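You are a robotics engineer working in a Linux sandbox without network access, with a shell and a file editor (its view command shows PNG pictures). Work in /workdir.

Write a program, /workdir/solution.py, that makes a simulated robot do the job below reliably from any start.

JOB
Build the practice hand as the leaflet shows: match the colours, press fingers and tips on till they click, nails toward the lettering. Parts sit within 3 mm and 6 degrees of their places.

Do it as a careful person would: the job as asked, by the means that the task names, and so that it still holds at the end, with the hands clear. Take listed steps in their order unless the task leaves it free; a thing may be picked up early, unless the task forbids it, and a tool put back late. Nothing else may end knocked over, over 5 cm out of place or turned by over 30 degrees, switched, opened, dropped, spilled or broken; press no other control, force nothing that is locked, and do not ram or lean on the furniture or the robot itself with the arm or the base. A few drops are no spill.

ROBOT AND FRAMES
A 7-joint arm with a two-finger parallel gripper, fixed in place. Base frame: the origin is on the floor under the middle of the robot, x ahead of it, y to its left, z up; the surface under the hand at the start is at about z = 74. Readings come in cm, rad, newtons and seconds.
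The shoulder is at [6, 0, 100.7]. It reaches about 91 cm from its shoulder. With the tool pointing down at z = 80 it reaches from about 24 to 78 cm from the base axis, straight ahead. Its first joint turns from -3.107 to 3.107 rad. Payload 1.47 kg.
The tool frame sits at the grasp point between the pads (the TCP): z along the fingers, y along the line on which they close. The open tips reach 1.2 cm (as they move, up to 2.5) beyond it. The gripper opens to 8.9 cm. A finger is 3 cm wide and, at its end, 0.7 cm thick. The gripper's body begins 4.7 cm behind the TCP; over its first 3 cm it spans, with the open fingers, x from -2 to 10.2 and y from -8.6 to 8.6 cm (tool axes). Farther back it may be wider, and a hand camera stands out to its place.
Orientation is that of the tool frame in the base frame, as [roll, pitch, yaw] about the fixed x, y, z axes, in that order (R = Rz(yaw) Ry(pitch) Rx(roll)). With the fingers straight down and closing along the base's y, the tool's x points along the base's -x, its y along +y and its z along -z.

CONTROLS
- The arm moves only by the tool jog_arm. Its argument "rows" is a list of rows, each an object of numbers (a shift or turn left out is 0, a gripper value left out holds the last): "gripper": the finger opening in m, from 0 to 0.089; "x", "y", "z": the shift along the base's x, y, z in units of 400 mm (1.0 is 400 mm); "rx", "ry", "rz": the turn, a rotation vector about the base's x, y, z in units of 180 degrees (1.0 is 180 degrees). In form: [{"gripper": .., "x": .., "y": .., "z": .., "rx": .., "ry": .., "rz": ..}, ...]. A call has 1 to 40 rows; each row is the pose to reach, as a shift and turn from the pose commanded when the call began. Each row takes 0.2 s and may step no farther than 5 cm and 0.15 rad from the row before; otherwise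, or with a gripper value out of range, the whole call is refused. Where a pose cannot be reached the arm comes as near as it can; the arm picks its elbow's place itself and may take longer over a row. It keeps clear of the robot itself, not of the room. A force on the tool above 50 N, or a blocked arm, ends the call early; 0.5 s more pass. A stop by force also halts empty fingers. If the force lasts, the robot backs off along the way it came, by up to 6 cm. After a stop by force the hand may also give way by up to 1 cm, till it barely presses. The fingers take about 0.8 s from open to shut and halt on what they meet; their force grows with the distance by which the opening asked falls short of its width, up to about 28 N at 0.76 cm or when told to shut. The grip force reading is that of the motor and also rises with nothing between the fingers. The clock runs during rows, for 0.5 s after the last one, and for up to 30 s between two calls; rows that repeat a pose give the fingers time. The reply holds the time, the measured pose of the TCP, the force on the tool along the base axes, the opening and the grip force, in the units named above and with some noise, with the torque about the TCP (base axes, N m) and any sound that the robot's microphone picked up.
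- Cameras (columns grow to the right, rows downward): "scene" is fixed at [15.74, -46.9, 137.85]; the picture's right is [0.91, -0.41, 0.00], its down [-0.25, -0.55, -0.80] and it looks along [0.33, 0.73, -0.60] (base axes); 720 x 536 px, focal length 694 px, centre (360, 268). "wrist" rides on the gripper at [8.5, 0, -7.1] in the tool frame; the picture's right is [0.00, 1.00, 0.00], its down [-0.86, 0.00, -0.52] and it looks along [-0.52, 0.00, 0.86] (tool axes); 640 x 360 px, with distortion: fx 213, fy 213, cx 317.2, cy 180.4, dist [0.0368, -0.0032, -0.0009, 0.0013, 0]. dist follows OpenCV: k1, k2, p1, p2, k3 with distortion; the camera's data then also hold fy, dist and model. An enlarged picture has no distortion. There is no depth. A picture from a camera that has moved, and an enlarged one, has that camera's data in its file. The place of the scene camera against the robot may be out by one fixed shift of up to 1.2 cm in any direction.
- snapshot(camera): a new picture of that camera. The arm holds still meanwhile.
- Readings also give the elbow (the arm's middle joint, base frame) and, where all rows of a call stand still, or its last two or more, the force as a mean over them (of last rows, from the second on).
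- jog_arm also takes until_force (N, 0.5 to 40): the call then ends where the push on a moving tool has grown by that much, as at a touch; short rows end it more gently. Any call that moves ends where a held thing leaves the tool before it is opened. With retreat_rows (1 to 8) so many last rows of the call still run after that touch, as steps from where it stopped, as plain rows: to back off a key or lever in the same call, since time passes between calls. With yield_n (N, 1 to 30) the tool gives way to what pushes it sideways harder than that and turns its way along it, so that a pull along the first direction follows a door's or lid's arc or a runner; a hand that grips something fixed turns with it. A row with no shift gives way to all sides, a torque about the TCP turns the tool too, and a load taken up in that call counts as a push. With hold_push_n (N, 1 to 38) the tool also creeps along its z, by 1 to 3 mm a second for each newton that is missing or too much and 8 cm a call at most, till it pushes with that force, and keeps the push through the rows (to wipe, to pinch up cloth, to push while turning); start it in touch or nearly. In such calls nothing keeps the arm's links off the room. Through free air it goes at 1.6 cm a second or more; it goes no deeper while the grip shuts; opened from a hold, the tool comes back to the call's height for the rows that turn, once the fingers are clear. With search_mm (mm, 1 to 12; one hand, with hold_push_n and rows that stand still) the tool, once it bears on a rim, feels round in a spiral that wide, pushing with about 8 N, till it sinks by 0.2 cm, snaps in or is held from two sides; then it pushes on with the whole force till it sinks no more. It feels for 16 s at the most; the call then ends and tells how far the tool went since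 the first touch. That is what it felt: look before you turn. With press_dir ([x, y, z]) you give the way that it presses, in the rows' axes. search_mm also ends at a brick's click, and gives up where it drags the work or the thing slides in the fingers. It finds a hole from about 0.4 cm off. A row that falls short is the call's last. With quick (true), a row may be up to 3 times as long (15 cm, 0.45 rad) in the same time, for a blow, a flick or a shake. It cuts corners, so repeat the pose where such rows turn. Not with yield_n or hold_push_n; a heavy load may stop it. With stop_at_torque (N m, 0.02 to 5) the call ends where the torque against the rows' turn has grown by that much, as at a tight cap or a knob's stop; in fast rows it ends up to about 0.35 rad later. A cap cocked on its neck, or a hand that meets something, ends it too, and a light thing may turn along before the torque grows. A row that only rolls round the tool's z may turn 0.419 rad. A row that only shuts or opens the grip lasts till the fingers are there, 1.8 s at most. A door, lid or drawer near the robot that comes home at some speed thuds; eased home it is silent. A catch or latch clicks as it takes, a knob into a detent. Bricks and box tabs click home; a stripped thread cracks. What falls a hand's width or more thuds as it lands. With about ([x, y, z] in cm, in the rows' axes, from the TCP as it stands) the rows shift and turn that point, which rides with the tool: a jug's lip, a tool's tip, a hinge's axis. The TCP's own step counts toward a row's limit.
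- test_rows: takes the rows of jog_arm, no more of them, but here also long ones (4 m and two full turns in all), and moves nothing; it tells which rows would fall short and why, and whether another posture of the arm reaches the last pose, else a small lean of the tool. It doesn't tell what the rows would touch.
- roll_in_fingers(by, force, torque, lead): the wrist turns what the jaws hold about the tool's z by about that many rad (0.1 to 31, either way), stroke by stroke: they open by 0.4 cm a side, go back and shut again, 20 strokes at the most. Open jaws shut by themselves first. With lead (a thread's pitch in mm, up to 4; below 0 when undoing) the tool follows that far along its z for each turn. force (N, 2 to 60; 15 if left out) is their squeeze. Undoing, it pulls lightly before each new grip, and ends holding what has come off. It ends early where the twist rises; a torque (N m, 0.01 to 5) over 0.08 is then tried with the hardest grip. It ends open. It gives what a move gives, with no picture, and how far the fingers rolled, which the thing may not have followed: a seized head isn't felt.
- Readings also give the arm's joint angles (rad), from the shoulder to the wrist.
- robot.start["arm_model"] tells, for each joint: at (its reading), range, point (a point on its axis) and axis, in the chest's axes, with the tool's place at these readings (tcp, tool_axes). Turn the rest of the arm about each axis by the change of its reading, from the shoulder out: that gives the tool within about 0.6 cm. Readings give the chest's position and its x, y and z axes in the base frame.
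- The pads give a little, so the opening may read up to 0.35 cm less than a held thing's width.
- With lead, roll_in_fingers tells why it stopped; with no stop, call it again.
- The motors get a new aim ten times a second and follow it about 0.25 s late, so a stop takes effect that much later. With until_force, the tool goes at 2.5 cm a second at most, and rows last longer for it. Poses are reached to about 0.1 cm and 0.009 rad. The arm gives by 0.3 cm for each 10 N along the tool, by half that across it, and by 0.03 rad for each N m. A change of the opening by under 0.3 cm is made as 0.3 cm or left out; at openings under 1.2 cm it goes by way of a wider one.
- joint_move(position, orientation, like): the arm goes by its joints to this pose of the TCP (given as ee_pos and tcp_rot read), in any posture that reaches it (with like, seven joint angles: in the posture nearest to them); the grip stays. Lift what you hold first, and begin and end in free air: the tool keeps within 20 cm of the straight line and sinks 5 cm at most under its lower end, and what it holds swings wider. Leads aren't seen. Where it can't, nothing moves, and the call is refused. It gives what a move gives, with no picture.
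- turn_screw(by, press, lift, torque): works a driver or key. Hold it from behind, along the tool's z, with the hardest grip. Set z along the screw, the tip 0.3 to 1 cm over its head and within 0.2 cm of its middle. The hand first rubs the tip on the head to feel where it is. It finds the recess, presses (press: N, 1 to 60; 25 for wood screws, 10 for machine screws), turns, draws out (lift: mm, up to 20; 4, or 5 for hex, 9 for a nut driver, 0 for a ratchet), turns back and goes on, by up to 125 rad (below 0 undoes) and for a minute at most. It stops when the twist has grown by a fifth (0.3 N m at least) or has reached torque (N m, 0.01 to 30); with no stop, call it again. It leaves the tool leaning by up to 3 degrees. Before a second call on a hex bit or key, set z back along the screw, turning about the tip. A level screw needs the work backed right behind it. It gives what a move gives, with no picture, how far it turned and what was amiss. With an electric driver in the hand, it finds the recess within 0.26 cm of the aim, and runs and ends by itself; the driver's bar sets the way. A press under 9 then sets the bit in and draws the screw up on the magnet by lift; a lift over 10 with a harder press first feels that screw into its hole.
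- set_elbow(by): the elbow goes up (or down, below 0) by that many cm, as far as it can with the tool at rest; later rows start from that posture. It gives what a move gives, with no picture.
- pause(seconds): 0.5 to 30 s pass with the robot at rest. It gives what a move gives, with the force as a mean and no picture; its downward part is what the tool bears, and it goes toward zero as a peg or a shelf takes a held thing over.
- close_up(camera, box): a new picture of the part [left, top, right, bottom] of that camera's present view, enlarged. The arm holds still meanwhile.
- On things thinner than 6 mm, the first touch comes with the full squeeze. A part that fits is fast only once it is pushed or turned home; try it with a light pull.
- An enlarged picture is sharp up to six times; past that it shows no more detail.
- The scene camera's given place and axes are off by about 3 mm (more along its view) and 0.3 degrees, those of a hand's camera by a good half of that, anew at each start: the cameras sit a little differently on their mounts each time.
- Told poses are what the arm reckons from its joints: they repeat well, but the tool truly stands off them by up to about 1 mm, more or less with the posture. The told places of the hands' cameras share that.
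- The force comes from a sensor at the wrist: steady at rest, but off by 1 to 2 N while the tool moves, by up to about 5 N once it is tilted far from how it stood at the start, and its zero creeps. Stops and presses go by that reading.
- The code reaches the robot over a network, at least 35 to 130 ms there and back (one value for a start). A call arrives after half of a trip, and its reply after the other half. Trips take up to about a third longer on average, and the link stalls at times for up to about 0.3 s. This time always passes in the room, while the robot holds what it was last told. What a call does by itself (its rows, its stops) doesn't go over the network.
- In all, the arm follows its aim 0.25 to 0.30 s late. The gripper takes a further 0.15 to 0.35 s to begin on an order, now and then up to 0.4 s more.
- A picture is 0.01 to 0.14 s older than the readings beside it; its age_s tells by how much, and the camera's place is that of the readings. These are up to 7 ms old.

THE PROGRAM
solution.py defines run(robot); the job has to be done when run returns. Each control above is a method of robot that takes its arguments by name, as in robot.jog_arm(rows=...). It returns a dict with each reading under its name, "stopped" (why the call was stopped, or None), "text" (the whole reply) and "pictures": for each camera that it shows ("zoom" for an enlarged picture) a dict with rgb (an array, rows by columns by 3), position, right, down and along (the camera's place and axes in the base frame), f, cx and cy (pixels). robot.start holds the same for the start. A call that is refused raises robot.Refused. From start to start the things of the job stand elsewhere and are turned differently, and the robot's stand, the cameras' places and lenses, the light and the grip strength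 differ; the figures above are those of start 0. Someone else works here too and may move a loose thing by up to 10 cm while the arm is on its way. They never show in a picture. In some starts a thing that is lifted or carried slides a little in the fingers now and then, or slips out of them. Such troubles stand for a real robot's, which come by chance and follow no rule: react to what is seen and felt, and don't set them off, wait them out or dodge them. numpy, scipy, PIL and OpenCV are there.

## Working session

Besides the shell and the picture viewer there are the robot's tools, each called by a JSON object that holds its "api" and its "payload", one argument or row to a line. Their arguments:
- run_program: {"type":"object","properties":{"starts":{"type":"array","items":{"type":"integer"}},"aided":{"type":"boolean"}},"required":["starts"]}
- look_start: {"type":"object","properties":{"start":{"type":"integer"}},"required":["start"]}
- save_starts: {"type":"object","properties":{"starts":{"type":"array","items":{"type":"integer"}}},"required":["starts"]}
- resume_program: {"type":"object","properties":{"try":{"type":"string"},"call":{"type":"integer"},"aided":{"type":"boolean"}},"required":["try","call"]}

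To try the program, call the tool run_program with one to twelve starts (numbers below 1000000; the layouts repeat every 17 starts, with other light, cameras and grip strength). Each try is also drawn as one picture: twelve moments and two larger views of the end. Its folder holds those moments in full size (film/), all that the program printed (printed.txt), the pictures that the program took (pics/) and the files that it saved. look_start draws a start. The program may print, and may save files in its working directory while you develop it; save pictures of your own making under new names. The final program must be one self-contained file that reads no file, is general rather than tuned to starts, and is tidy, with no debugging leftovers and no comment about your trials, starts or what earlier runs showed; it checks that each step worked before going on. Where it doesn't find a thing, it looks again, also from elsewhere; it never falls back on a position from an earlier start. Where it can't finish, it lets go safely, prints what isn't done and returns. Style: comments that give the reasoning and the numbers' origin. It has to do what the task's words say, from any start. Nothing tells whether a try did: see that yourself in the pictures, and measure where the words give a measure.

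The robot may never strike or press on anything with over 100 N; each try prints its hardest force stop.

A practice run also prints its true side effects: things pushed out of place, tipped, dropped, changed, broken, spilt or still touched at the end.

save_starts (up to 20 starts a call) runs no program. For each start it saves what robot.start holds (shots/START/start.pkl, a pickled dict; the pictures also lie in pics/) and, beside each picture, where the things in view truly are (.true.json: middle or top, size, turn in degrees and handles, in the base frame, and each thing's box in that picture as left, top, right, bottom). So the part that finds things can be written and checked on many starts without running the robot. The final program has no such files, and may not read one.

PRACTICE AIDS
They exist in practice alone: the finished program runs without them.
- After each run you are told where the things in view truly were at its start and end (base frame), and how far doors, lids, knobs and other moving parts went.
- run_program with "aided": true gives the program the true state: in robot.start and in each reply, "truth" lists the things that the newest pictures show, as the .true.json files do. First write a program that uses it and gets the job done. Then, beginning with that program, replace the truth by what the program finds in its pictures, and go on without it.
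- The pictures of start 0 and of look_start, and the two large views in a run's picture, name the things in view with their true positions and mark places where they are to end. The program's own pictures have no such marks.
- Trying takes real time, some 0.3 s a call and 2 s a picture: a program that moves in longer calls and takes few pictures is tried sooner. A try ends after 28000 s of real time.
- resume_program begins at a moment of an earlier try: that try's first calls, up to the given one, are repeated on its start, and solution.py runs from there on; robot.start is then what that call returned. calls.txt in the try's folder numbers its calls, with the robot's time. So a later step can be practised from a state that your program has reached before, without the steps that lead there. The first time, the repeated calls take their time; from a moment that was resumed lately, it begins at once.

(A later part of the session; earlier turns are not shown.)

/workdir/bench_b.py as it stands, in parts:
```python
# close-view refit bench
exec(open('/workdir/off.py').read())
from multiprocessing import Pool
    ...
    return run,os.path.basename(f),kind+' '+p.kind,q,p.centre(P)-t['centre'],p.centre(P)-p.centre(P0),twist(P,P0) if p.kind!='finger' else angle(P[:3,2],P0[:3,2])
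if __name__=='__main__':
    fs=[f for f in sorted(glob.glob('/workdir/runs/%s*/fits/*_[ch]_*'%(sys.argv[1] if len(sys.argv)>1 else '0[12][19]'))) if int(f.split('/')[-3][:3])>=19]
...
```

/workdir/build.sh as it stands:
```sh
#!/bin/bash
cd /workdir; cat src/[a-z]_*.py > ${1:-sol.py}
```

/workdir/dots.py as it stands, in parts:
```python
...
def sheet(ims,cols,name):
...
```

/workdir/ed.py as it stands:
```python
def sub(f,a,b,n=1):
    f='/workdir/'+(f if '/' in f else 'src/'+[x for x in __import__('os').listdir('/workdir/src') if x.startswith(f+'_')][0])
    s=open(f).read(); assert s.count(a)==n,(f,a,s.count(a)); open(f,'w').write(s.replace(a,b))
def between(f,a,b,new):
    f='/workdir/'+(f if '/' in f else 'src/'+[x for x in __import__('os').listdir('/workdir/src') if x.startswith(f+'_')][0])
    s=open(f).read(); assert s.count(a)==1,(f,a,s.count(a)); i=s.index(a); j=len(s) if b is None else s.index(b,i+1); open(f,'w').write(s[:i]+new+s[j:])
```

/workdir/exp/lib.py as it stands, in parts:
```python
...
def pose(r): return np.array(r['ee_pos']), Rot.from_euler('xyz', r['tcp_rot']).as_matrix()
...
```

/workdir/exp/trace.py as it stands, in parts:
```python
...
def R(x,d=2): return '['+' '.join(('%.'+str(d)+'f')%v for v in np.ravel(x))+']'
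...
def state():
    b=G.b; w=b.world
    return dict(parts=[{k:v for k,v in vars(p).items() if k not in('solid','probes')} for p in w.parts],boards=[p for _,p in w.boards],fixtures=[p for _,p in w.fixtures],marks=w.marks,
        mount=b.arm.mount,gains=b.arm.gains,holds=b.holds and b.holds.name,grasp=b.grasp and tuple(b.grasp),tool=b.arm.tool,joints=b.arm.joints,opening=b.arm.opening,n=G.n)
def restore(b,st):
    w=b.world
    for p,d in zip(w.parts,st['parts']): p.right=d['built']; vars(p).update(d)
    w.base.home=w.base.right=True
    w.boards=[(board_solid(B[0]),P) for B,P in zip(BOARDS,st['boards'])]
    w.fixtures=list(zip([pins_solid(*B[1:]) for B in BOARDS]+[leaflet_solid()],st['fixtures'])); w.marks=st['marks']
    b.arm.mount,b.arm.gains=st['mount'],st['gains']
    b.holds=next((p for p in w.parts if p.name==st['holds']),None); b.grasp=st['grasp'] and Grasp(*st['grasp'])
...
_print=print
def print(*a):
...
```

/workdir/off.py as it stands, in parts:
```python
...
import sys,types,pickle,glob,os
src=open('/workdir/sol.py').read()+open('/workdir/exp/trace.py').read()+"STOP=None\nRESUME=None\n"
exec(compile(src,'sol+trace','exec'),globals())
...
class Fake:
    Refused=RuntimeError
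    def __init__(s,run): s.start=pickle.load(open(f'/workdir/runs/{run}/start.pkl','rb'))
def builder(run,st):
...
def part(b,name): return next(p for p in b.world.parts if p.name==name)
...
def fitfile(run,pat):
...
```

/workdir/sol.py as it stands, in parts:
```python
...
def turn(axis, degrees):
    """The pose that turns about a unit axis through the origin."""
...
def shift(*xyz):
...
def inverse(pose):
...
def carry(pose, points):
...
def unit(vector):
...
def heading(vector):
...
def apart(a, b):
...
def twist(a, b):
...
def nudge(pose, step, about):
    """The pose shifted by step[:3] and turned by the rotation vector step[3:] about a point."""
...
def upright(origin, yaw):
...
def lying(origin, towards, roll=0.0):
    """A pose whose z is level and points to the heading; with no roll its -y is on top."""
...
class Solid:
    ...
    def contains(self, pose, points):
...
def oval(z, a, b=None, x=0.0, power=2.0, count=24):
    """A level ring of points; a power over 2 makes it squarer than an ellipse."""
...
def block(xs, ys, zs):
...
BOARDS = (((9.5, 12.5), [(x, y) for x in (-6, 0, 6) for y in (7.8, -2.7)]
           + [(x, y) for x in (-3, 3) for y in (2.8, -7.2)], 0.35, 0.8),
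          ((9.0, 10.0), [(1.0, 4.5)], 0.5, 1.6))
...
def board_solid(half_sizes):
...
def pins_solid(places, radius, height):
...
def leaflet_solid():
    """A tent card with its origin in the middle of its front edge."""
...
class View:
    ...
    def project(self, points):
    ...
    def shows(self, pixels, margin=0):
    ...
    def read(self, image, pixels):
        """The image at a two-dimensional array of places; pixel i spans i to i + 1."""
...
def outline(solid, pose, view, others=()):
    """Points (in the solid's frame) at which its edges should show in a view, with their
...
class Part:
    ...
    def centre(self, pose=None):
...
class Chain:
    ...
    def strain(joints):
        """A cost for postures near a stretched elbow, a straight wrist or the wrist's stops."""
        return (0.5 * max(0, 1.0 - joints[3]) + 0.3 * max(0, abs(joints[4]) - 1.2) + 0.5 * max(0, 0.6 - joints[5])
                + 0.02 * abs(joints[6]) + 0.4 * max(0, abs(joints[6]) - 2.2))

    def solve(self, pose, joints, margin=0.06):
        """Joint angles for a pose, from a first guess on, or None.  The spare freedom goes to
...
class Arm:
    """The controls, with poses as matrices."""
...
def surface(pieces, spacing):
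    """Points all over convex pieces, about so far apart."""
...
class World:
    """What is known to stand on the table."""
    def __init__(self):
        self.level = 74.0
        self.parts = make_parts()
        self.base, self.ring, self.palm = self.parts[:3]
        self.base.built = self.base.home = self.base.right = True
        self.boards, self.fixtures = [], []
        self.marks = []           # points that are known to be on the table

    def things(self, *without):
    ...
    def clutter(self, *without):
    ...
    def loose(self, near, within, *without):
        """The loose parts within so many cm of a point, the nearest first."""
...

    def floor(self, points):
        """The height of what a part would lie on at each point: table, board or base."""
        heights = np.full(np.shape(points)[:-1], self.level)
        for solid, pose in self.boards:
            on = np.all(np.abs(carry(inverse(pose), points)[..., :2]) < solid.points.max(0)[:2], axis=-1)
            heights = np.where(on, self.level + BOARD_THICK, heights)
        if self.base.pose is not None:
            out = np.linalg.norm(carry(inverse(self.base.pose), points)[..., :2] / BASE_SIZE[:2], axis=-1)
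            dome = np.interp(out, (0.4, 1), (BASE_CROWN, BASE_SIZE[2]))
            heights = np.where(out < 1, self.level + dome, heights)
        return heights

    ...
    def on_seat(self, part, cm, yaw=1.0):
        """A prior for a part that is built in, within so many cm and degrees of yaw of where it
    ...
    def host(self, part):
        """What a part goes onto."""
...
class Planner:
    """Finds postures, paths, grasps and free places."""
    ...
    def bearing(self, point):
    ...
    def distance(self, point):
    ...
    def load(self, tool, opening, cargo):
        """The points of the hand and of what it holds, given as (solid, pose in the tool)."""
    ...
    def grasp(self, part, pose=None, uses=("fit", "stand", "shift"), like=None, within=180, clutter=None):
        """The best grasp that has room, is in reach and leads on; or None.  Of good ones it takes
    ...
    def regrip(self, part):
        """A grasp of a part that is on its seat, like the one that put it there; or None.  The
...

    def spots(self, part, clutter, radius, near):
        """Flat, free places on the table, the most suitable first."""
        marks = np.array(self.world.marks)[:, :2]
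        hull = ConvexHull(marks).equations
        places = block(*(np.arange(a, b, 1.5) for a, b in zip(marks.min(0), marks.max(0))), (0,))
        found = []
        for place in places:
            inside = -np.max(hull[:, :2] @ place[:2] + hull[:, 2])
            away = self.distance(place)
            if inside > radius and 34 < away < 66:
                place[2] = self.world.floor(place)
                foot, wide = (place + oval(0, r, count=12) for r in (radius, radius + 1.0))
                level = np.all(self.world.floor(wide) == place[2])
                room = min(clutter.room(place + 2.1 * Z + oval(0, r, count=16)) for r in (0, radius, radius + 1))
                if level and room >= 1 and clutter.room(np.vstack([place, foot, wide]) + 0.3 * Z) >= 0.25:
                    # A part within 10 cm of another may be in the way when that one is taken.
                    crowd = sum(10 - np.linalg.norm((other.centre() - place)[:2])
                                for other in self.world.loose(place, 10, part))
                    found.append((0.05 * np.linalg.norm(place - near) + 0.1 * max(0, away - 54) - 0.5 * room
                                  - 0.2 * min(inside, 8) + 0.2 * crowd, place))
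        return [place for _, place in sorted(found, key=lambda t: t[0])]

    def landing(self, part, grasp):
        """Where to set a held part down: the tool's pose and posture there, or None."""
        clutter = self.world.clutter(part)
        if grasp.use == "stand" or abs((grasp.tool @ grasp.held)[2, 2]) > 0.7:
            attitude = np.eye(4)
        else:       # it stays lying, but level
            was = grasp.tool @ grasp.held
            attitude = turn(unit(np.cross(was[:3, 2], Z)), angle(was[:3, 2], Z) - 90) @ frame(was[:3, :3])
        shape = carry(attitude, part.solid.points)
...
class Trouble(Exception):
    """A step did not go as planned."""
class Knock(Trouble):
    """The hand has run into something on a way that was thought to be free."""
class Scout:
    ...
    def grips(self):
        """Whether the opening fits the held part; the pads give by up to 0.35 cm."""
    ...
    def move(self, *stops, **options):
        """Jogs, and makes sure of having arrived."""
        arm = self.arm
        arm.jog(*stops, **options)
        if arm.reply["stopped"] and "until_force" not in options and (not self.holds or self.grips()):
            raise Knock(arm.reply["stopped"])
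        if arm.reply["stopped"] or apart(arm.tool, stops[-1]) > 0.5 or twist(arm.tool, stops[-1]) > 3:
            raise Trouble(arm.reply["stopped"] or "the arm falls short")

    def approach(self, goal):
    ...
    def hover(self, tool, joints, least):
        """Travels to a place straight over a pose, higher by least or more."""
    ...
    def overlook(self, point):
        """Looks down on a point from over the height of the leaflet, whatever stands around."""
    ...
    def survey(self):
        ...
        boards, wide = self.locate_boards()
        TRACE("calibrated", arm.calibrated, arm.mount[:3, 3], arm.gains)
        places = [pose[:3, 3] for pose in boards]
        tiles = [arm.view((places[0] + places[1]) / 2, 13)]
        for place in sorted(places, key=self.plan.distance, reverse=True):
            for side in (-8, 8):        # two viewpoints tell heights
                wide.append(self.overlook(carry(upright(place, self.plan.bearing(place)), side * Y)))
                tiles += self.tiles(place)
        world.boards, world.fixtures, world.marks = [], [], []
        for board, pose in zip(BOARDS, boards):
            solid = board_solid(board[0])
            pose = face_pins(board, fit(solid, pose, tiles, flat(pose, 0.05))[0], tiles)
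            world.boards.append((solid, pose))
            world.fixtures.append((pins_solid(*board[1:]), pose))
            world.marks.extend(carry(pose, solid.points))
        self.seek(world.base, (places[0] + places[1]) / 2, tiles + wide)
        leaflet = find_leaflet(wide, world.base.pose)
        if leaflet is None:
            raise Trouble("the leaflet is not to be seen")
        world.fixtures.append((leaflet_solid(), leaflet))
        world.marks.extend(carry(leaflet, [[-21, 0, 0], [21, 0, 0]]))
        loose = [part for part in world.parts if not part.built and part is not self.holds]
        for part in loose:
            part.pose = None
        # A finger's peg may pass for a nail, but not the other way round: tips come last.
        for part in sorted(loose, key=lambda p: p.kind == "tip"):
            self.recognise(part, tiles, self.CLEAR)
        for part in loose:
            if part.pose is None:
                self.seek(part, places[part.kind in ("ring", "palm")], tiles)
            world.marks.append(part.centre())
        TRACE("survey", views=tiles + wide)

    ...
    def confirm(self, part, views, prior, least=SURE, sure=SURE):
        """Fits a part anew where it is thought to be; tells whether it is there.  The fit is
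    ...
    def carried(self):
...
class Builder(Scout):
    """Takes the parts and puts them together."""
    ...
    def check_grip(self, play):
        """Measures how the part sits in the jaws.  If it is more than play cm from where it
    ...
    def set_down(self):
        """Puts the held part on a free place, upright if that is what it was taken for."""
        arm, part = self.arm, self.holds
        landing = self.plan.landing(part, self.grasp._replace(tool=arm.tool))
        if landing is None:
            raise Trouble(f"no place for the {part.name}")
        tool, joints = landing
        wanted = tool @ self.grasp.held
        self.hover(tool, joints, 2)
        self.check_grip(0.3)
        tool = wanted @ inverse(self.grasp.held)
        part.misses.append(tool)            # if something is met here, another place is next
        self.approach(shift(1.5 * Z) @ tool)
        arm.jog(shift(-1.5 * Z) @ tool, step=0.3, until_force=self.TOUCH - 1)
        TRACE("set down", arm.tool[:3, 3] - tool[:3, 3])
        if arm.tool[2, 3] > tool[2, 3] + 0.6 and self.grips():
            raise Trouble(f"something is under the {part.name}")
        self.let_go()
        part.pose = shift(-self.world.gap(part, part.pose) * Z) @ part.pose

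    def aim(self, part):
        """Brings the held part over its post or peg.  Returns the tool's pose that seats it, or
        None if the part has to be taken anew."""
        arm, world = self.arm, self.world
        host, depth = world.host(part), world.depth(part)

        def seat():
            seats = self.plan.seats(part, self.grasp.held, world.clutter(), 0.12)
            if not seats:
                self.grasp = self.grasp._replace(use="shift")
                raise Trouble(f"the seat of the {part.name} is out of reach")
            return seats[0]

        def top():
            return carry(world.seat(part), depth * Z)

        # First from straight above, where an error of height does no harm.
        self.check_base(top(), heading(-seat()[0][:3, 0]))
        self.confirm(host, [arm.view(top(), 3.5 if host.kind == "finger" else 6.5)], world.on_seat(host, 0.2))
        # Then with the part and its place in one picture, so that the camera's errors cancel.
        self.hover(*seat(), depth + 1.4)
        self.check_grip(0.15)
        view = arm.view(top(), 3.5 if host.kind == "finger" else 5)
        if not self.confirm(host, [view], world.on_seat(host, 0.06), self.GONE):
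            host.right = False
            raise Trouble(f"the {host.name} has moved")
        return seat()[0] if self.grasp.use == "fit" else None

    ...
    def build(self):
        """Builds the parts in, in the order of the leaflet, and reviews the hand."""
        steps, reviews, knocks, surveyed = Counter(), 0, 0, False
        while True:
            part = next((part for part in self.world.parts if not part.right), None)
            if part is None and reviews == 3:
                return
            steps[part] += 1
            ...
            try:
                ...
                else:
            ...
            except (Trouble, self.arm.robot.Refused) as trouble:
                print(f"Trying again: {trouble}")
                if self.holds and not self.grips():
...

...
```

```bash
cd /workdir; cat > /tmp/a.py <<'E'
from off import *
exec(open('dots.py').read())
ims=[]
for run in ['027_start13','027_start4','023_start102','023_start105','023_start109','024_start113']:
    b,views,d=fitfile(run,'*survey'); w=b.world
    # rectified mosaic
    xs=np.arange(90,-20,-0.22); ys=np.arange(100,-45,-0.22)
    P=np.stack(np.broadcast_arrays(xs[:,None],ys[None],74.0),-1)
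    acc=np.zeros(P.shape[:2]+(3,)); n=np.zeros(P.shape[:2])
    for v in views[17:]:
        px=v.project(P); ok=v.shows(px,2)&(((P-v.eye)@v.pose[:3,2])>1)
        acc+=v.read(v.rgb,px)*ok[...,None]; n+=ok
    im=np.ascontiguousarray(np.clip(acc/np.maximum(n,1)[...,None],0,255).astype(np.uint8)[:,:,::-1])
    m=np.array(w.marks); h=cv2.convexHull(np.int32(np.stack([(100-m[:,1])/0.22,(90-m[:,0])/0.22],-1)))
    cv2.polylines(im,[h],True,(0,0,255),1)
    for r in (34,66): cv2.circle(im,(int(100/0.22),int(84/0.22)),int(r/0.22),(255,0,0),1)
    ims.append(im)
sheet(ims,3,'view/a.png')
E
./x /tmp/a.py
```

```text
(no output)
```

View /workdir/view/a.png

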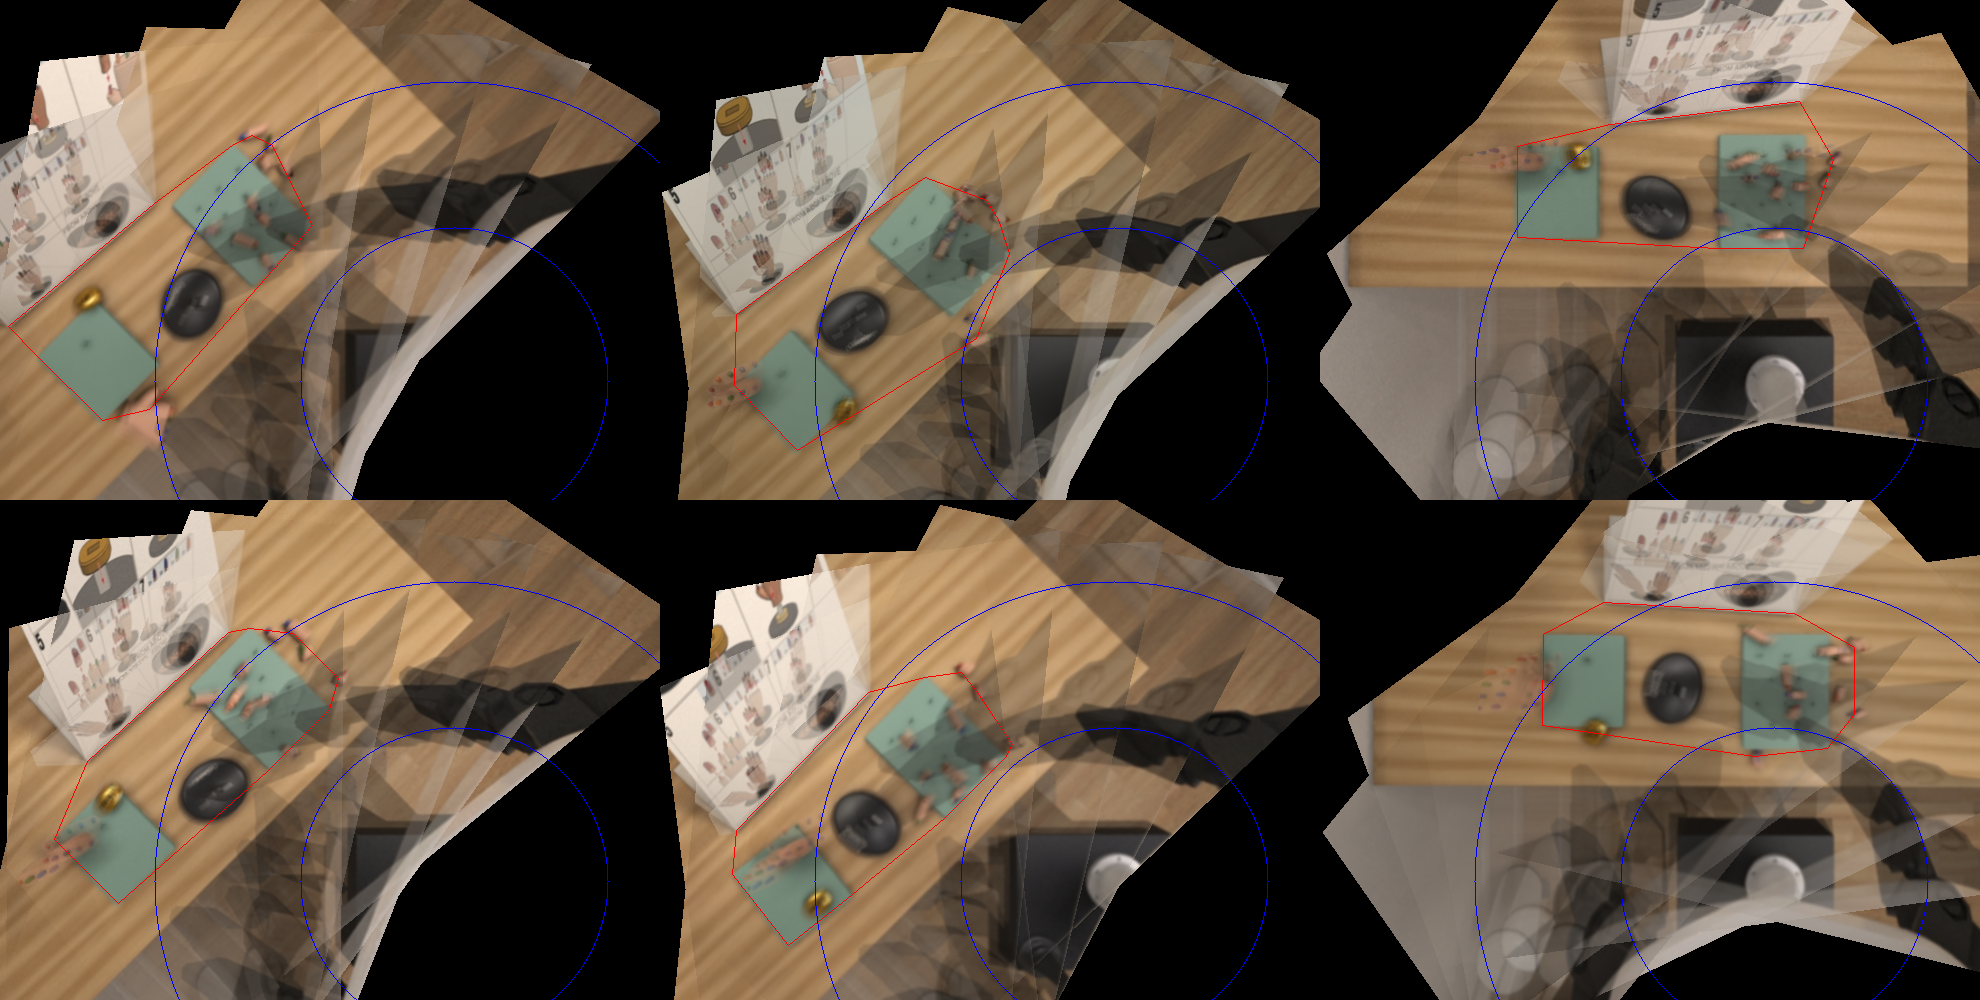

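```bash
cd /workdir; cat > /tmp/a.py <<'E'
from off import *
import json
def truth(s):
    T={}
    for f in glob.glob(f'/workdir/shots/{s}/pics/*.true.json'):
        d=json.load(open(f)); d=d if isinstance(d,list) else d.get('things',d)
        for t in d: T[t['name']]=t
    return T
ims=[]
for r in sorted(glob.glob('runs/02[34]_*')):
    run=r[5:]; s=int(run.split('start')[1])%17
    b,views,d=fitfile(run,'*survey'); w=b.world
    c0,c1=[p[:3,3] for _,p in w.boards]; F=upright((c0+c1)/2,heading(c0-c1)); Fi=inverse(F)
    T=dict(truth(s),**d['truth'])
    loc=lambda p:carry(Fi,p)[:2].round(0)
    print(s,'gap %.0f'%np.linalg.norm(c0-c1),'head %.0f'%heading(c0-c1),'shoulder',loc(b.arm.chain.shoulder),'base',loc(w.base.pose[:3,3]),'leaf',loc(w.fixtures[2][1][:3,3]),'%.0f'%heading((Fi@w.fixtures[2][1])[:3,0]),[(n,loc(t['centre'])) for n,t in T.items() if 'towel' in n or not any(k in n for k in('finger','thumb','palm','ring','base','board','leaflet'))])
    xs=np.arange(-70,70,0.4); ys=np.arange(25,-35,-0.4)
    P=carry(F,np.stack(np.broadcast_arrays(xs[None],ys[:,None],0.0),-1))
    acc=np.zeros(P.shape[:2]+(3,)); n=np.zeros(P.shape[:2])
    for v in views[17:]:
        px=v.project(P); ok=v.shows(px,2)&(((P-v.eye)@v.pose[:3,2])>1)
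        acc+=v.read(v.rgb,px)*ok[...,None]; n+=ok
    im=np.ascontiguousarray(np.clip(acc/np.maximum(n,1)[...,None],0,255).astype(np.uint8)[:,:,::-1])
    m=np.vstack([carry(Fi@p,so.points)+[x,y,0] for so,p in w.boards for x in(-14,14) for y in(-3,3)]); h=cv2.convexHull(np.int32(np.stack([(m[:,0]+70)/0.4,(25-m[:,1])/0.4],-1)))
    cv2.polylines(im,[h],True,(0,0,255),1); ims.append(im)
exec(open('dots.py').read()); sheet(ims,4,'view/a.png')
E
./x /tmp/a.py
```

```text
0 gap 44 head -90 shoulder [ 25. -42.] base [-1. -3.] leaf [10. 17.] 7 []
1 gap 44 head -45 shoulder [ 39. -49.] base [-2. -4.] leaf [-2. 16.] 5 []
2 gap 44 head -89 shoulder [ 20. -42.] base [1. 2.] leaf [-1. 18.] 0 []
3 gap 45 head -45 shoulder [ 25. -59.] base [ 1. -7.] leaf [ 7. 16.] -2 []
4 gap 44 head -45 shoulder [ 29. -49.] base [-2.  2.] leaf [ 1. 18.] -8 []
5 gap 42 head -44 shoulder [ 22. -59.] base [-3.  2.] leaf [ 0. 19.] -8 []
6 gap 44 head -47 shoulder [ 32. -53.] base [-1. -1.] leaf [ 4. 18.] 7 []
7 gap 43 head -46 shoulder [ 30. -49.] base [-1. -1.] leaf [-1. 18.] 2 []
8 gap 44 head -45 shoulder [ 30. -49.] base [-3.  4.] leaf [-7. 18.] -9 []
9 gap 44 head -45 shoulder [ 35. -48.] base [-1. -7.] leaf [ 6. 18.] 2 []
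10 gap 44 head -85 shoulder [ 22. -42.] base [-1.  3.] leaf [-8. 21.] -13 []
11 gap 44 head -93 shoulder [ 22. -42.] base [-2. -1.] leaf [ 2. 17.] -0 []
12 gap 43 head -43 shoulder [ 33. -49.] base [ 0. -4.] leaf [ 2. 19.] -1 []
13 gap 44 head -45 shoulder [ 29. -59.] base [ 1. -6.] leaf [-10.  17.] -5 []
14 gap 43 head -48 shoulder [ 32. -53.] base [ 1. -4.] leaf [-3. 16.] -0 []
15 gap 44 head -45 shoulder [ 24. -54.] base [-2. -5.] leaf [-0. 18.] 2 []
16 gap 44 head -45 shoulder [ 35. -49.] base [-0.  3.] leaf [-3. 18.] 1 []
```

View /workdir/view/a.png

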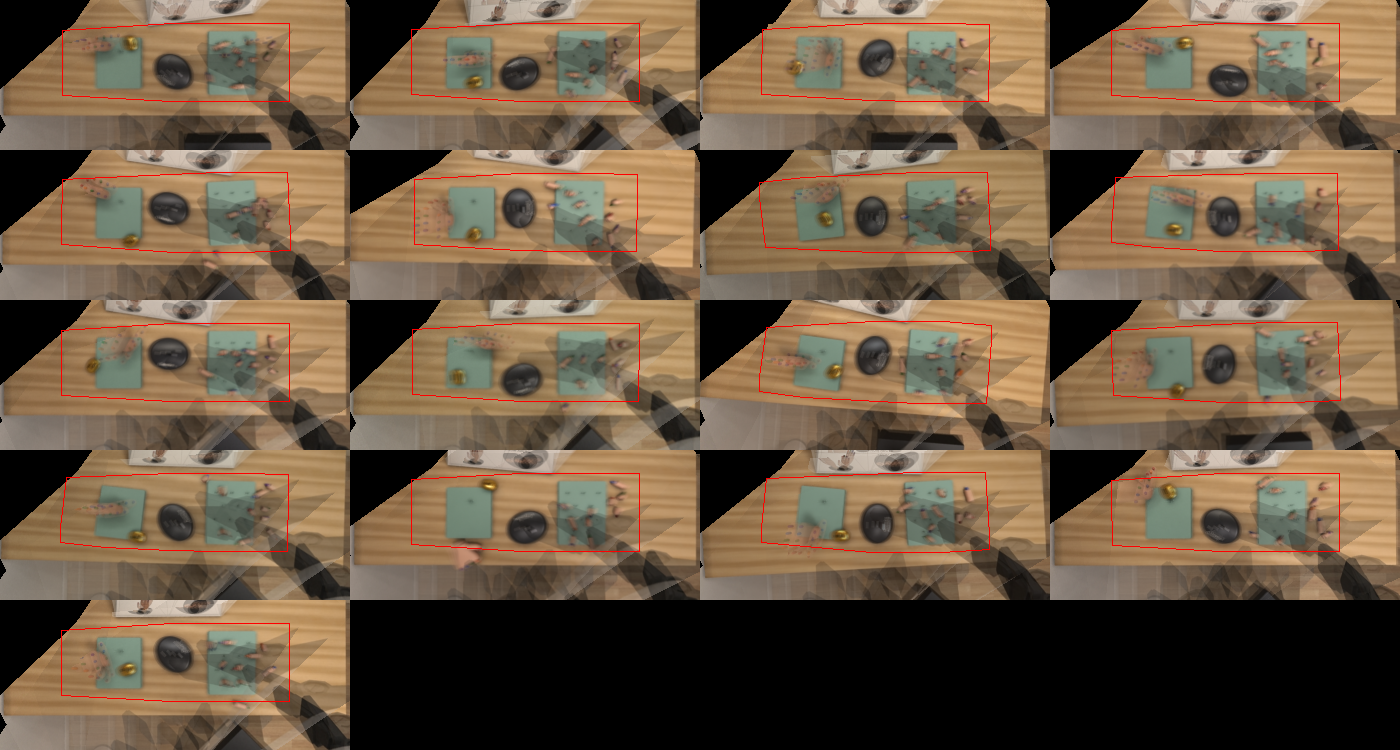

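```bash
cd /workdir; cat > /tmp/e.py <<'E'
from ed import *
between('h','    def spots(self','    def landing(','''    def spots(self, part, clutter, radius, near):
        """Flat, free places on the table, the most suitable first."""
        corners = self.world.table()
        hull = ConvexHull(corners).equations
        found = []
        for place in block(*(np.arange(a, b, 1.5) for a, b in zip(corners.min(0), corners.max(0))), (0,)):
            inside = -np.max(hull[:, :2] @ place[:2] + hull[:, 2])
            away = self.distance(place)
            if inside > radius and 34 < away < 78:
                place[2] = self.world.floor(place)
                foot, wide = (place + oval(0, r, count=12) for r in (radius, radius + 1.0))
                level = np.all(self.world.floor(wide) == place[2])
                room = min(clutter.room(place + 2.1 * Z + oval(0, r, count=16)) for r in (0, radius, radius + 1))
                if level and room >= 1 and clutter.room(np.vstack([place, foot, wide]) + 0.3 * Z) >= 0.25:
                    # A part within 10 cm of another may be in the way when that one is taken.
                    crowd = sum(10 - np.linalg.norm((other.centre() - place)[:2])
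                                for other in self.world.loose(place, 10, part))
                    awkward = 0.1 * max(0, away - 54) + 0.05 * max(0, self.bearing(place) - 65)
                    found.append((0.05 * np.linalg.norm(place - near) + awkward + 0.2 * crowd
                                  - 0.5 * room - 0.2 * min(inside, 8), place))
        return [place for _, place in sorted(found, key=lambda t: t[0])]

''')
sub('g','''        self.marks = []           # points that are known to be on the table
''','')
sub('g','''    def floor(self, points):''','''    def table(self):
        """Points that span the part of the table on which things may be set down: the boards lie
        side by side along its front, with 40 cm of it to either side and 7 cm before them."""
        first, second = (pose[:3, 3] for _, pose in self.boards)
        around = carry(turn(Z, heading(first - second)), block((-20, 20), (-3, 3), (0,)))
        return np.vstack([carry(pose, solid.points) + more for solid, pose in self.boards for more in around])[:, :2]

    def floor(self, points):''')
sub('i','world.boards, world.fixtures, world.marks = [], [], []','world.boards, world.fixtures = [], []')
sub('i','''            world.marks.extend(carry(pose, solid.points))
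''','')
sub('i','''        world.marks.extend(carry(leaflet, [[-21, 0, 0], [21, 0, 0]]))
''','')
sub('i','''            world.marks.append(part.centre())
''','')
sub('exp/trace.py',',marks=w.marks','')
sub('exp/trace.py',"; w.marks=st['marks']",'')
sub('e','''        """A cost for postures near a stretched elbow, a straight wrist or the wrist's stops."""
        return (0.5 * max(0, 1.0 - joints[3]) + 0.3 * max(0, abs(joints[4]) - 1.2) + 0.5 * max(0, 0.6 - joints[5])
                + 0.02 * abs(joints[6]) + 0.4 * max(0, abs(joints[6]) - 2.2))''','''        """A cost for postures near the mast (with the elbow up, as the arm will have it), a
        stretched elbow, a straight wrist or the wrist's stops."""
        return (1.5 * max(0, joints[0] + 0.7 * joints[2] - 1.65) + 0.5 * max(0, 1.0 - joints[3])
                + 0.3 * max(0, abs(joints[4]) - 1.2) + 0.5 * max(0, 0.6 - joints[5])
                + 0.02 * abs(joints[6]) + 0.4 * max(0, abs(joints[6]) - 2.2))''')
sub('j','''        wanted = tool @ self.grasp.held
        self.hover(tool, joints, 2)
        self.check_grip(0.3)
        tool = wanted @ inverse(self.grasp.held)
        part.misses.append(tool)            # if something is met here, another place is next
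''','''        part.misses.append(tool)            # if this place fails, another is next
        wanted = tool @ self.grasp.held
        self.hover(tool, joints, 2)
        self.check_grip(0.3)
        tool = wanted @ inverse(self.grasp.held)
''')
sub('j','''        if arm.tool[2, 3] > tool[2, 3] + 0.6 and self.grips():
            raise Trouble(f"something is under the {part.name}")
''','''        if self.grips() and not (arm.reply["stopped"] and arm.tool[2, 3] < tool[2, 3] + 0.6):
            raise Trouble(f"the {part.name} does not meet the table where it should")
''')
sub('j','''        if not self.confirm(host, [view], world.on_seat(host, 0.06), self.GONE):
''','''        shows = len(outline(host.solid, host.pose, view, world.things(host) + self.carried())[0]) > 25
        if shows and not self.confirm(host, [view], world.on_seat(host, 0.06), self.GONE):
''')
sub('j','''        # Then with the part and its place in one picture, so that the camera's errors cancel.
''','''        # Then with the part and its place in one picture, so that the camera's errors cancel;
        # unless a taller neighbour hides the place.
''')
sub('i','''        if arm.reply["stopped"] and "until_force" not in options and (not self.holds or self.grips()):
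            raise Knock(arm.reply["stopped"])
        if arm.reply["stopped"] or apart(arm.tool, stops[-1]) > 0.5 or twist(arm.tool, stops[-1]) > 3:
            raise Trouble(arm.reply["stopped"] or "the arm falls short")
''','''        stopped = arm.reply["stopped"]
        if stopped or apart(arm.tool, stops[-1]) > 0.5 or twist(arm.tool, stops[-1]) > 3:
            # A call also ends short of the robot's own body, and where a held part is lost.
            harmless = (not stopped or "until_force" in options or "robot's body" in stopped
                        or self.holds and not self.grips())
            raise (Trouble if harmless else Knock)(stopped or "the arm falls short")
''')
E
./x /tmp/e.py; ./build.sh; grep -h "stopped in" runs/*/log.txt | grep -v FORCE | sed -E 's/.*stopped in row [0-9]+//' | sort | uniq -c; grep -h "set down" -B1 runs/027*/log.txt | grep jog | grep -vc FORCE
```

```text
      2 ': "the force on the tool changed by as much as was asked; the commanded pose now lies on the row's line, as far along as the tool got"}
      1 : it sank and bears again, or is held from two sides {'mean force': [0.41, -1.43, 3.41], 'the tool went since the first touch': [0.02, -0.12, -3.35]}
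      1 : it sank and bears again, or is held from two sides {'the tool went since the first touch': [-0.18, 0.13, -0.84]}
      1 : it sank and bears again, or is held from two sides {'the tool went since the first touch': [0.02, 0.12, -3.38]}
      1 : it sank and bears again, or is held from two sides {'the tool went since the first touch': [0.45, 0.2, -0.55]}
      1 : it sank and bears again, or is held from two sides; the commanded pose is now the measured one {'mean force': [-0.45, -1.51, 4.05], 'the tool went since the first touch': [-0.14, 0.04, -2.22]}
      1 : the arm was blocked (arm near the robot's body) 
      1 : the arm was blocked (arm near the robot's body); the commanded pose is now the measured one
      1 : the force on the tool passed its limit at 50 N (the readings are from after the stop); the commanded pose is now {'mean force': [-2.69, 0.52, 8.65], 'stops so far': '1, the hardest at 50 N'}
      1 : the force on the tool passed its limit at 61 N (the readings a 
      1 : the force on the tool passed its limit at 61 N (the readings are from after the stop); the commanded pose is now the measured one
      2 : the force on the tool passed its limit at 62 N (the readings a 
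      2 : the force on the tool passed its limit at 62 N (the readings are from after the stop); the commanded pose is now the measured one
      8 : the force on the tool passed its limit at 63 N (the readings a 
      8 : the force on the tool passed its limit at 63 N (the readings are from after the stop); the commanded pose is now the measured one
      7 : the force on the tool passed its limit at 64 N (the readings a 
      7 : the force on the tool passed its limit at 64 N (the readings are from after the stop); the commanded pose is now the measured one
      4 : the force on the tool passed its limit at 65 N (the readings a 
      4 : the force on the tool passed its limit at 65 N (the readings are from after the stop); the commanded pose is now the measured one
      2 : the force on the tool passed its limit at 66 N (the readings a 
      2 : the force on the tool passed its limit at 66 N (the readings are from after the stop); the commanded pose is now the measured one
      1 : the force on the tool passed its limit at 84 N (the readings  
      1 : the force on the tool passed its limit at 84 N (the readings are from after the stop); the commanded pose is now the measured one
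      1 : the held thing left the tool; the commanded pose is now the measured one
      1 : the held thing left the tool; the commanded pose is now the measured one {'heard': 'thud'}
0
```

```bash
cd /workdir; cat > bench_p.py <<'E'
# planning bench: fake arm, true poses.  usage: bench_p.py mode first last
exec(open('/workdir/off.py').read())
from multiprocessing import Pool
cv2.setNumThreads(1)
EV=[]; VERB=False
def TRACE(tag,*a,**k):
    if tag=='grasp':
        EV.append(('grasp',a[0].name,a[1].use,a[1].joints,a[1].merit))
        if VERB: _print('   grasp',a[0].name,a[1].use,'%.2f'%a[1].merit,R(a[1].joints,1),R(a[0].centre(),1))
    if tag=='build' and VERB: _print(a[0] and a[0].name,a[1])
    if tag=='build' and len([e for e in EV if e[0]=='trouble'])>7: raise SystemExit
def print(*a):
    EV.append(('trouble',' '.join(a)))
    if VERB: _print(*a)
def in_sight(*a): return True
def outline(*a): return [range(99)]
RUNS=[r[len('/workdir/runs/'):] for r in sorted(glob.glob('/workdir/runs/02[34]_*'))]
def layout(run):
    st=pickle.load(open(sorted(glob.glob(f'/workdir/runs/{run}/state/*.pkl'))[0],'rb'))
    c0,c1=[p[:3,3] for p in st['boards']]; F=upright((c0+c1)/2,heading(c0-c1))
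    return dict(F=F,boards=[inverse(F)@p for p in st['boards']],leaf=inverse(F)@st['fixtures'][2],parts=[inverse(F)@p['pose'] for p in st['parts']],run=run)
LAY=sorted((layout(r) for r in RUNS),key=lambda l:int(l['run'].split('start')[1])%17)
def clash(so,P,things,grow=0.0):
    pts=carry(P,surface(so.corners,0.25))
    return any(s.contains(p,pts).any() for s,p in things if np.linalg.norm(carry(p,s.middle)-carry(P,so.middle))<s.radius+so.radius)
def make(mode,seed,w):
    rng=np.random.default_rng(seed); pick=lambda:LAY[rng.integers(17)]
    if mode=='real': A=B=C=D=LAY[seed%17]; F=A['F']
    else:
        A,B,C,D,E=[pick() for _ in range(5)]; F=E['F']
        if abs(heading(F[:3,0])+45)<10:
            s=np.array([rng.uniform(22,39),rng.uniform(-59,-48),0]); s[0]=min(s[0],39-(-s[1]-49)*0.9); F=upright([6,0,74],-45)@shift(-s)
    bo=[F@A['boards'][0],F@B['boards'][1]]
    w.boards=[(board_solid(b[0]),p) for b,p in zip(BOARDS,bo)]
    w.fixtures=[(pins_solid(*b[1:]),p) for b,p in zip(BOARDS,bo)]+[(leaflet_solid(),F@D['leaf'])]
    w.base.pose=F@C['parts'][0]@turn(Z,0 if mode=='real' else rng.uniform(0,360))
    w.ring.pose,w.palm.pose=F@B['parts'][1],F@B['parts'][2]
    for p,P in list(zip(w.parts,A['parts']))[3:]: p.pose=F@P
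    if mode=='real': return
    for p in w.parts[1:]:
        if clash(p.solid,p.pose,[(w.base.solid,w.base.pose),w.fixtures[2]]) or mode=='rand' and rng.random()<0.8: p.pose=None
    for p in w.parts[1:]:
        while p.pose is None:
            big=p.kind in('ring','palm'); b=bo[big]
            at=carry(b,[rng.uniform(-10,10),rng.uniform(-12,12),0] if big else [rng.uniform(-13,16),rng.uniform(-15,13),0]); at[2]=w.floor(at)
            if p.kind=='ring' or p.kind=='palm' and rng.random()<0.7: P=upright(at,rng.uniform(0,360))
            else:
                roll=rng.choice([0,180]) if big else rng.choice([103,-103,125,-125,180,0])
                P=lying(at,rng.uniform(0,360),roll); P=nudge(P,np.append([0,0,0],unit(np.cross(Z,P[:3,2]))*(0.065 if big else 0.03)),at)
                P=shift(at[0]-p.centre(P)[0],at[1]-p.centre(P)[1],at[2]-carry(P,p.solid.points)[:,2].min())@P
            pts=carry(P,p.solid.points); low=pts[pts[:,2]<at[2]+0.5]
            if w.floor(pts).max()>at[2]+0.01 or np.mean(w.floor(low)==at[2])<0.7 or np.linalg.norm(p.centre(P)[:2]-[6,0])>(83 if big else 72): continue
            if not clash(p.solid,P,w.things()): p.pose=P
class FakeArm(Arm):
    def __init__(s,robot):
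        Arm.__init__(s,robot); s.rows=0
    def settle(s): pass
    def lift_elbow(s): pass
    def view(s,*a): return None
    def swing(s,pose,joints): EV.append(('trouble','unwind')); s.tool=s.aim=pose; s.joints=joints
    def push(s,*a): pass
    def jog(s,*stops,opening=None,step=4.8,**o):
        s.reply=dict(stopped=None,wrist_force=[0,0,0])
        if opening is not None: s.opening=max(opening,s.least())
        if o.get('until_force')==3: stops=[shift(1.5*Z)@stops[-1]]; s.reply['stopped']='force'
        for p in stops:
            j=s.chain.solve(p,s.joints,0.0)
            if j is None: EV.append(('trouble','no ik')); return
            s.joints,s.tool,s.aim=j,p,p; s.rows+=1
class Sim(Builder):
    def __init__(s,mode,seed):
        robot=Fake(RUNS[0]); s.arm,s.world=FakeArm(robot),World(); s.plan=Planner(s.arm,s.world); s.holds=s.grasp=None
        make(mode,seed,s.world); s.arm.least=lambda:1.8; s.rng=np.random.default_rng(seed)
    def survey(s): s.overlook(s.world.boards[1][1][:3,3]); s.overlook(s.world.boards[0][1][:3,3])
    def confirm(s,*a): return True
    def check_grip(s,*a): pass
    def grips(s): return True
    def let_go(s):
        p=s.holds; Builder.let_go(s); p.pose=nudge(p.pose,np.array([*s.rng.normal(0,0.05,2),0,0,0,s.rng.normal(0,0.07)]),p.centre())
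    def slide_on(s,part,tool): s.arm.jog(tool); EV.append(('mount',part.name,s.arm.joints))
    def press(s,part): part.home=True
    def inspect(s,part):
        if s.plan.regrip(part) is None: EV.append(('note','no regrip '+part.name))
    def review(s):
        Builder.review(s)
        for p in s.world.parts[3:]:
            if p.kind=='tip' and s.plan.regrip(p) is None: EV.append(('note','no late regrip '+p.name))
def one(a):
    EV.clear(); t=time.process_time(); b=Sim(*a)
    try: b.build()
    except (Trouble,SystemExit): pass
    except Exception: EV.append(('trouble',traceback.format_exc()[-400:]))
    todo=[p.name for p in b.world.parts if not p.right]
    g=[e for e in EV if e[0]=='grasp'][1::2]
    line='%s %d %s cpu %.0f grasps %d shifts %d J1 %.2f %s %s'%(*a,'FAIL '+todo[0] if todo else 'ok',time.process_time()-t,len(g),sum(e[2]=='shift' for e in g),max([e[3][0]+0.7*e[3][2] for e in g],default=0),dict(Counter(e[1].replace('Trying again: ','') for e in EV if e[0]=='trouble')) or '',[e[1] for e in EV if e[0]=='note'] or '')
    _print(line,flush=True); return b
def quiet(a): one(a)
if __name__=='__main__' and len(sys.argv)>3:
    with Pool(int(sys.argv[4]) if len(sys.argv)>4 else 2) as P: P.map(quiet,[(sys.argv[1],s) for s in range(int(sys.argv[2]),int(sys.argv[3]))],1)
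E
export OMP_NUM_THREADS=1 OPENBLAS_NUM_THREADS=1; time python3 bench_p.py real 0 17
```

```text
real 0 ok cpu 27 grasps 21 shifts 1 J1 0.81  
real 1 ok cpu 45 grasps 26 shifts 4 J1 1.80  
real 2 ok cpu 33 grasps 23 shifts 2 J1 0.83  
real 3 ok cpu 52 grasps 26 shifts 4 J1 1.38  
real 4 ok cpu 46 grasps 25 shifts 3 J1 1.67  ['no late regrip red tip']
real 6 ok cpu 41 grasps 26 shifts 4 J1 1.54  
real 7 ok cpu 34 grasps 22 shifts 1 J1 1.63  
real 5 FAIL purple tip cpu 93 grasps 36 shifts 15 J1 1.66 {'no place for the purple tip': 8} 
real 8 ok cpu 39 grasps 24 shifts 2 J1 1.84  ['no late regrip red tip']
real 9 FAIL purple tip cpu 35 grasps 20 shifts 0 J1 1.84 {'no way to take the purple tip': 8} 
real 11 ok cpu 41 grasps 25 shifts 3 J1 0.89  
real 10 ok cpu 47 grasps 26 shifts 4 J1 0.96  
real 12 ok cpu 38 grasps 23 shifts 2 J1 1.76  
real 13 ok cpu 57 grasps 31 shifts 8 J1 1.73  
real 14 ok cpu 44 grasps 26 shifts 4 J1 1.70  
real 15 ok cpu 42 grasps 26 shifts 4 J1 1.48  
real 16 ok cpu 29 grasps 21 shifts 1 J1 1.81  
real	6m20.334s
user	12m9.461s
sys	0m12.995s
```

```bash
cd /workdir && ls && wc -l src/*.py
```

```text
ba.py
bench_a.py
bench_b.py
bench_p.py
build.sh
dev.py
dots.py
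ed.py
exp
lg.sh
meas.py
mk.sh
mont.py
off.py
pics
runs
shots
sm.sh
sol.py
solution.py
src
src_bak1
src_bak2
src_bak3
start0
t.py
t1.py
t10.py
t11.py
t2.py
t3.py
t4.py
t5.py
t6.py
t7.py
t8.py
t9.py
view
x
    83 src/a_head.py
   208 src/b_shapes.py
   246 src/c_vision.py
   260 src/d_find.py
    63 src/e_arm.py
   121 src/f_robot.py
   205 src/g_room.py
   365 src/h_plan.py
   262 src/i_scout.py
   346 src/j_build.py
  2159 total
```

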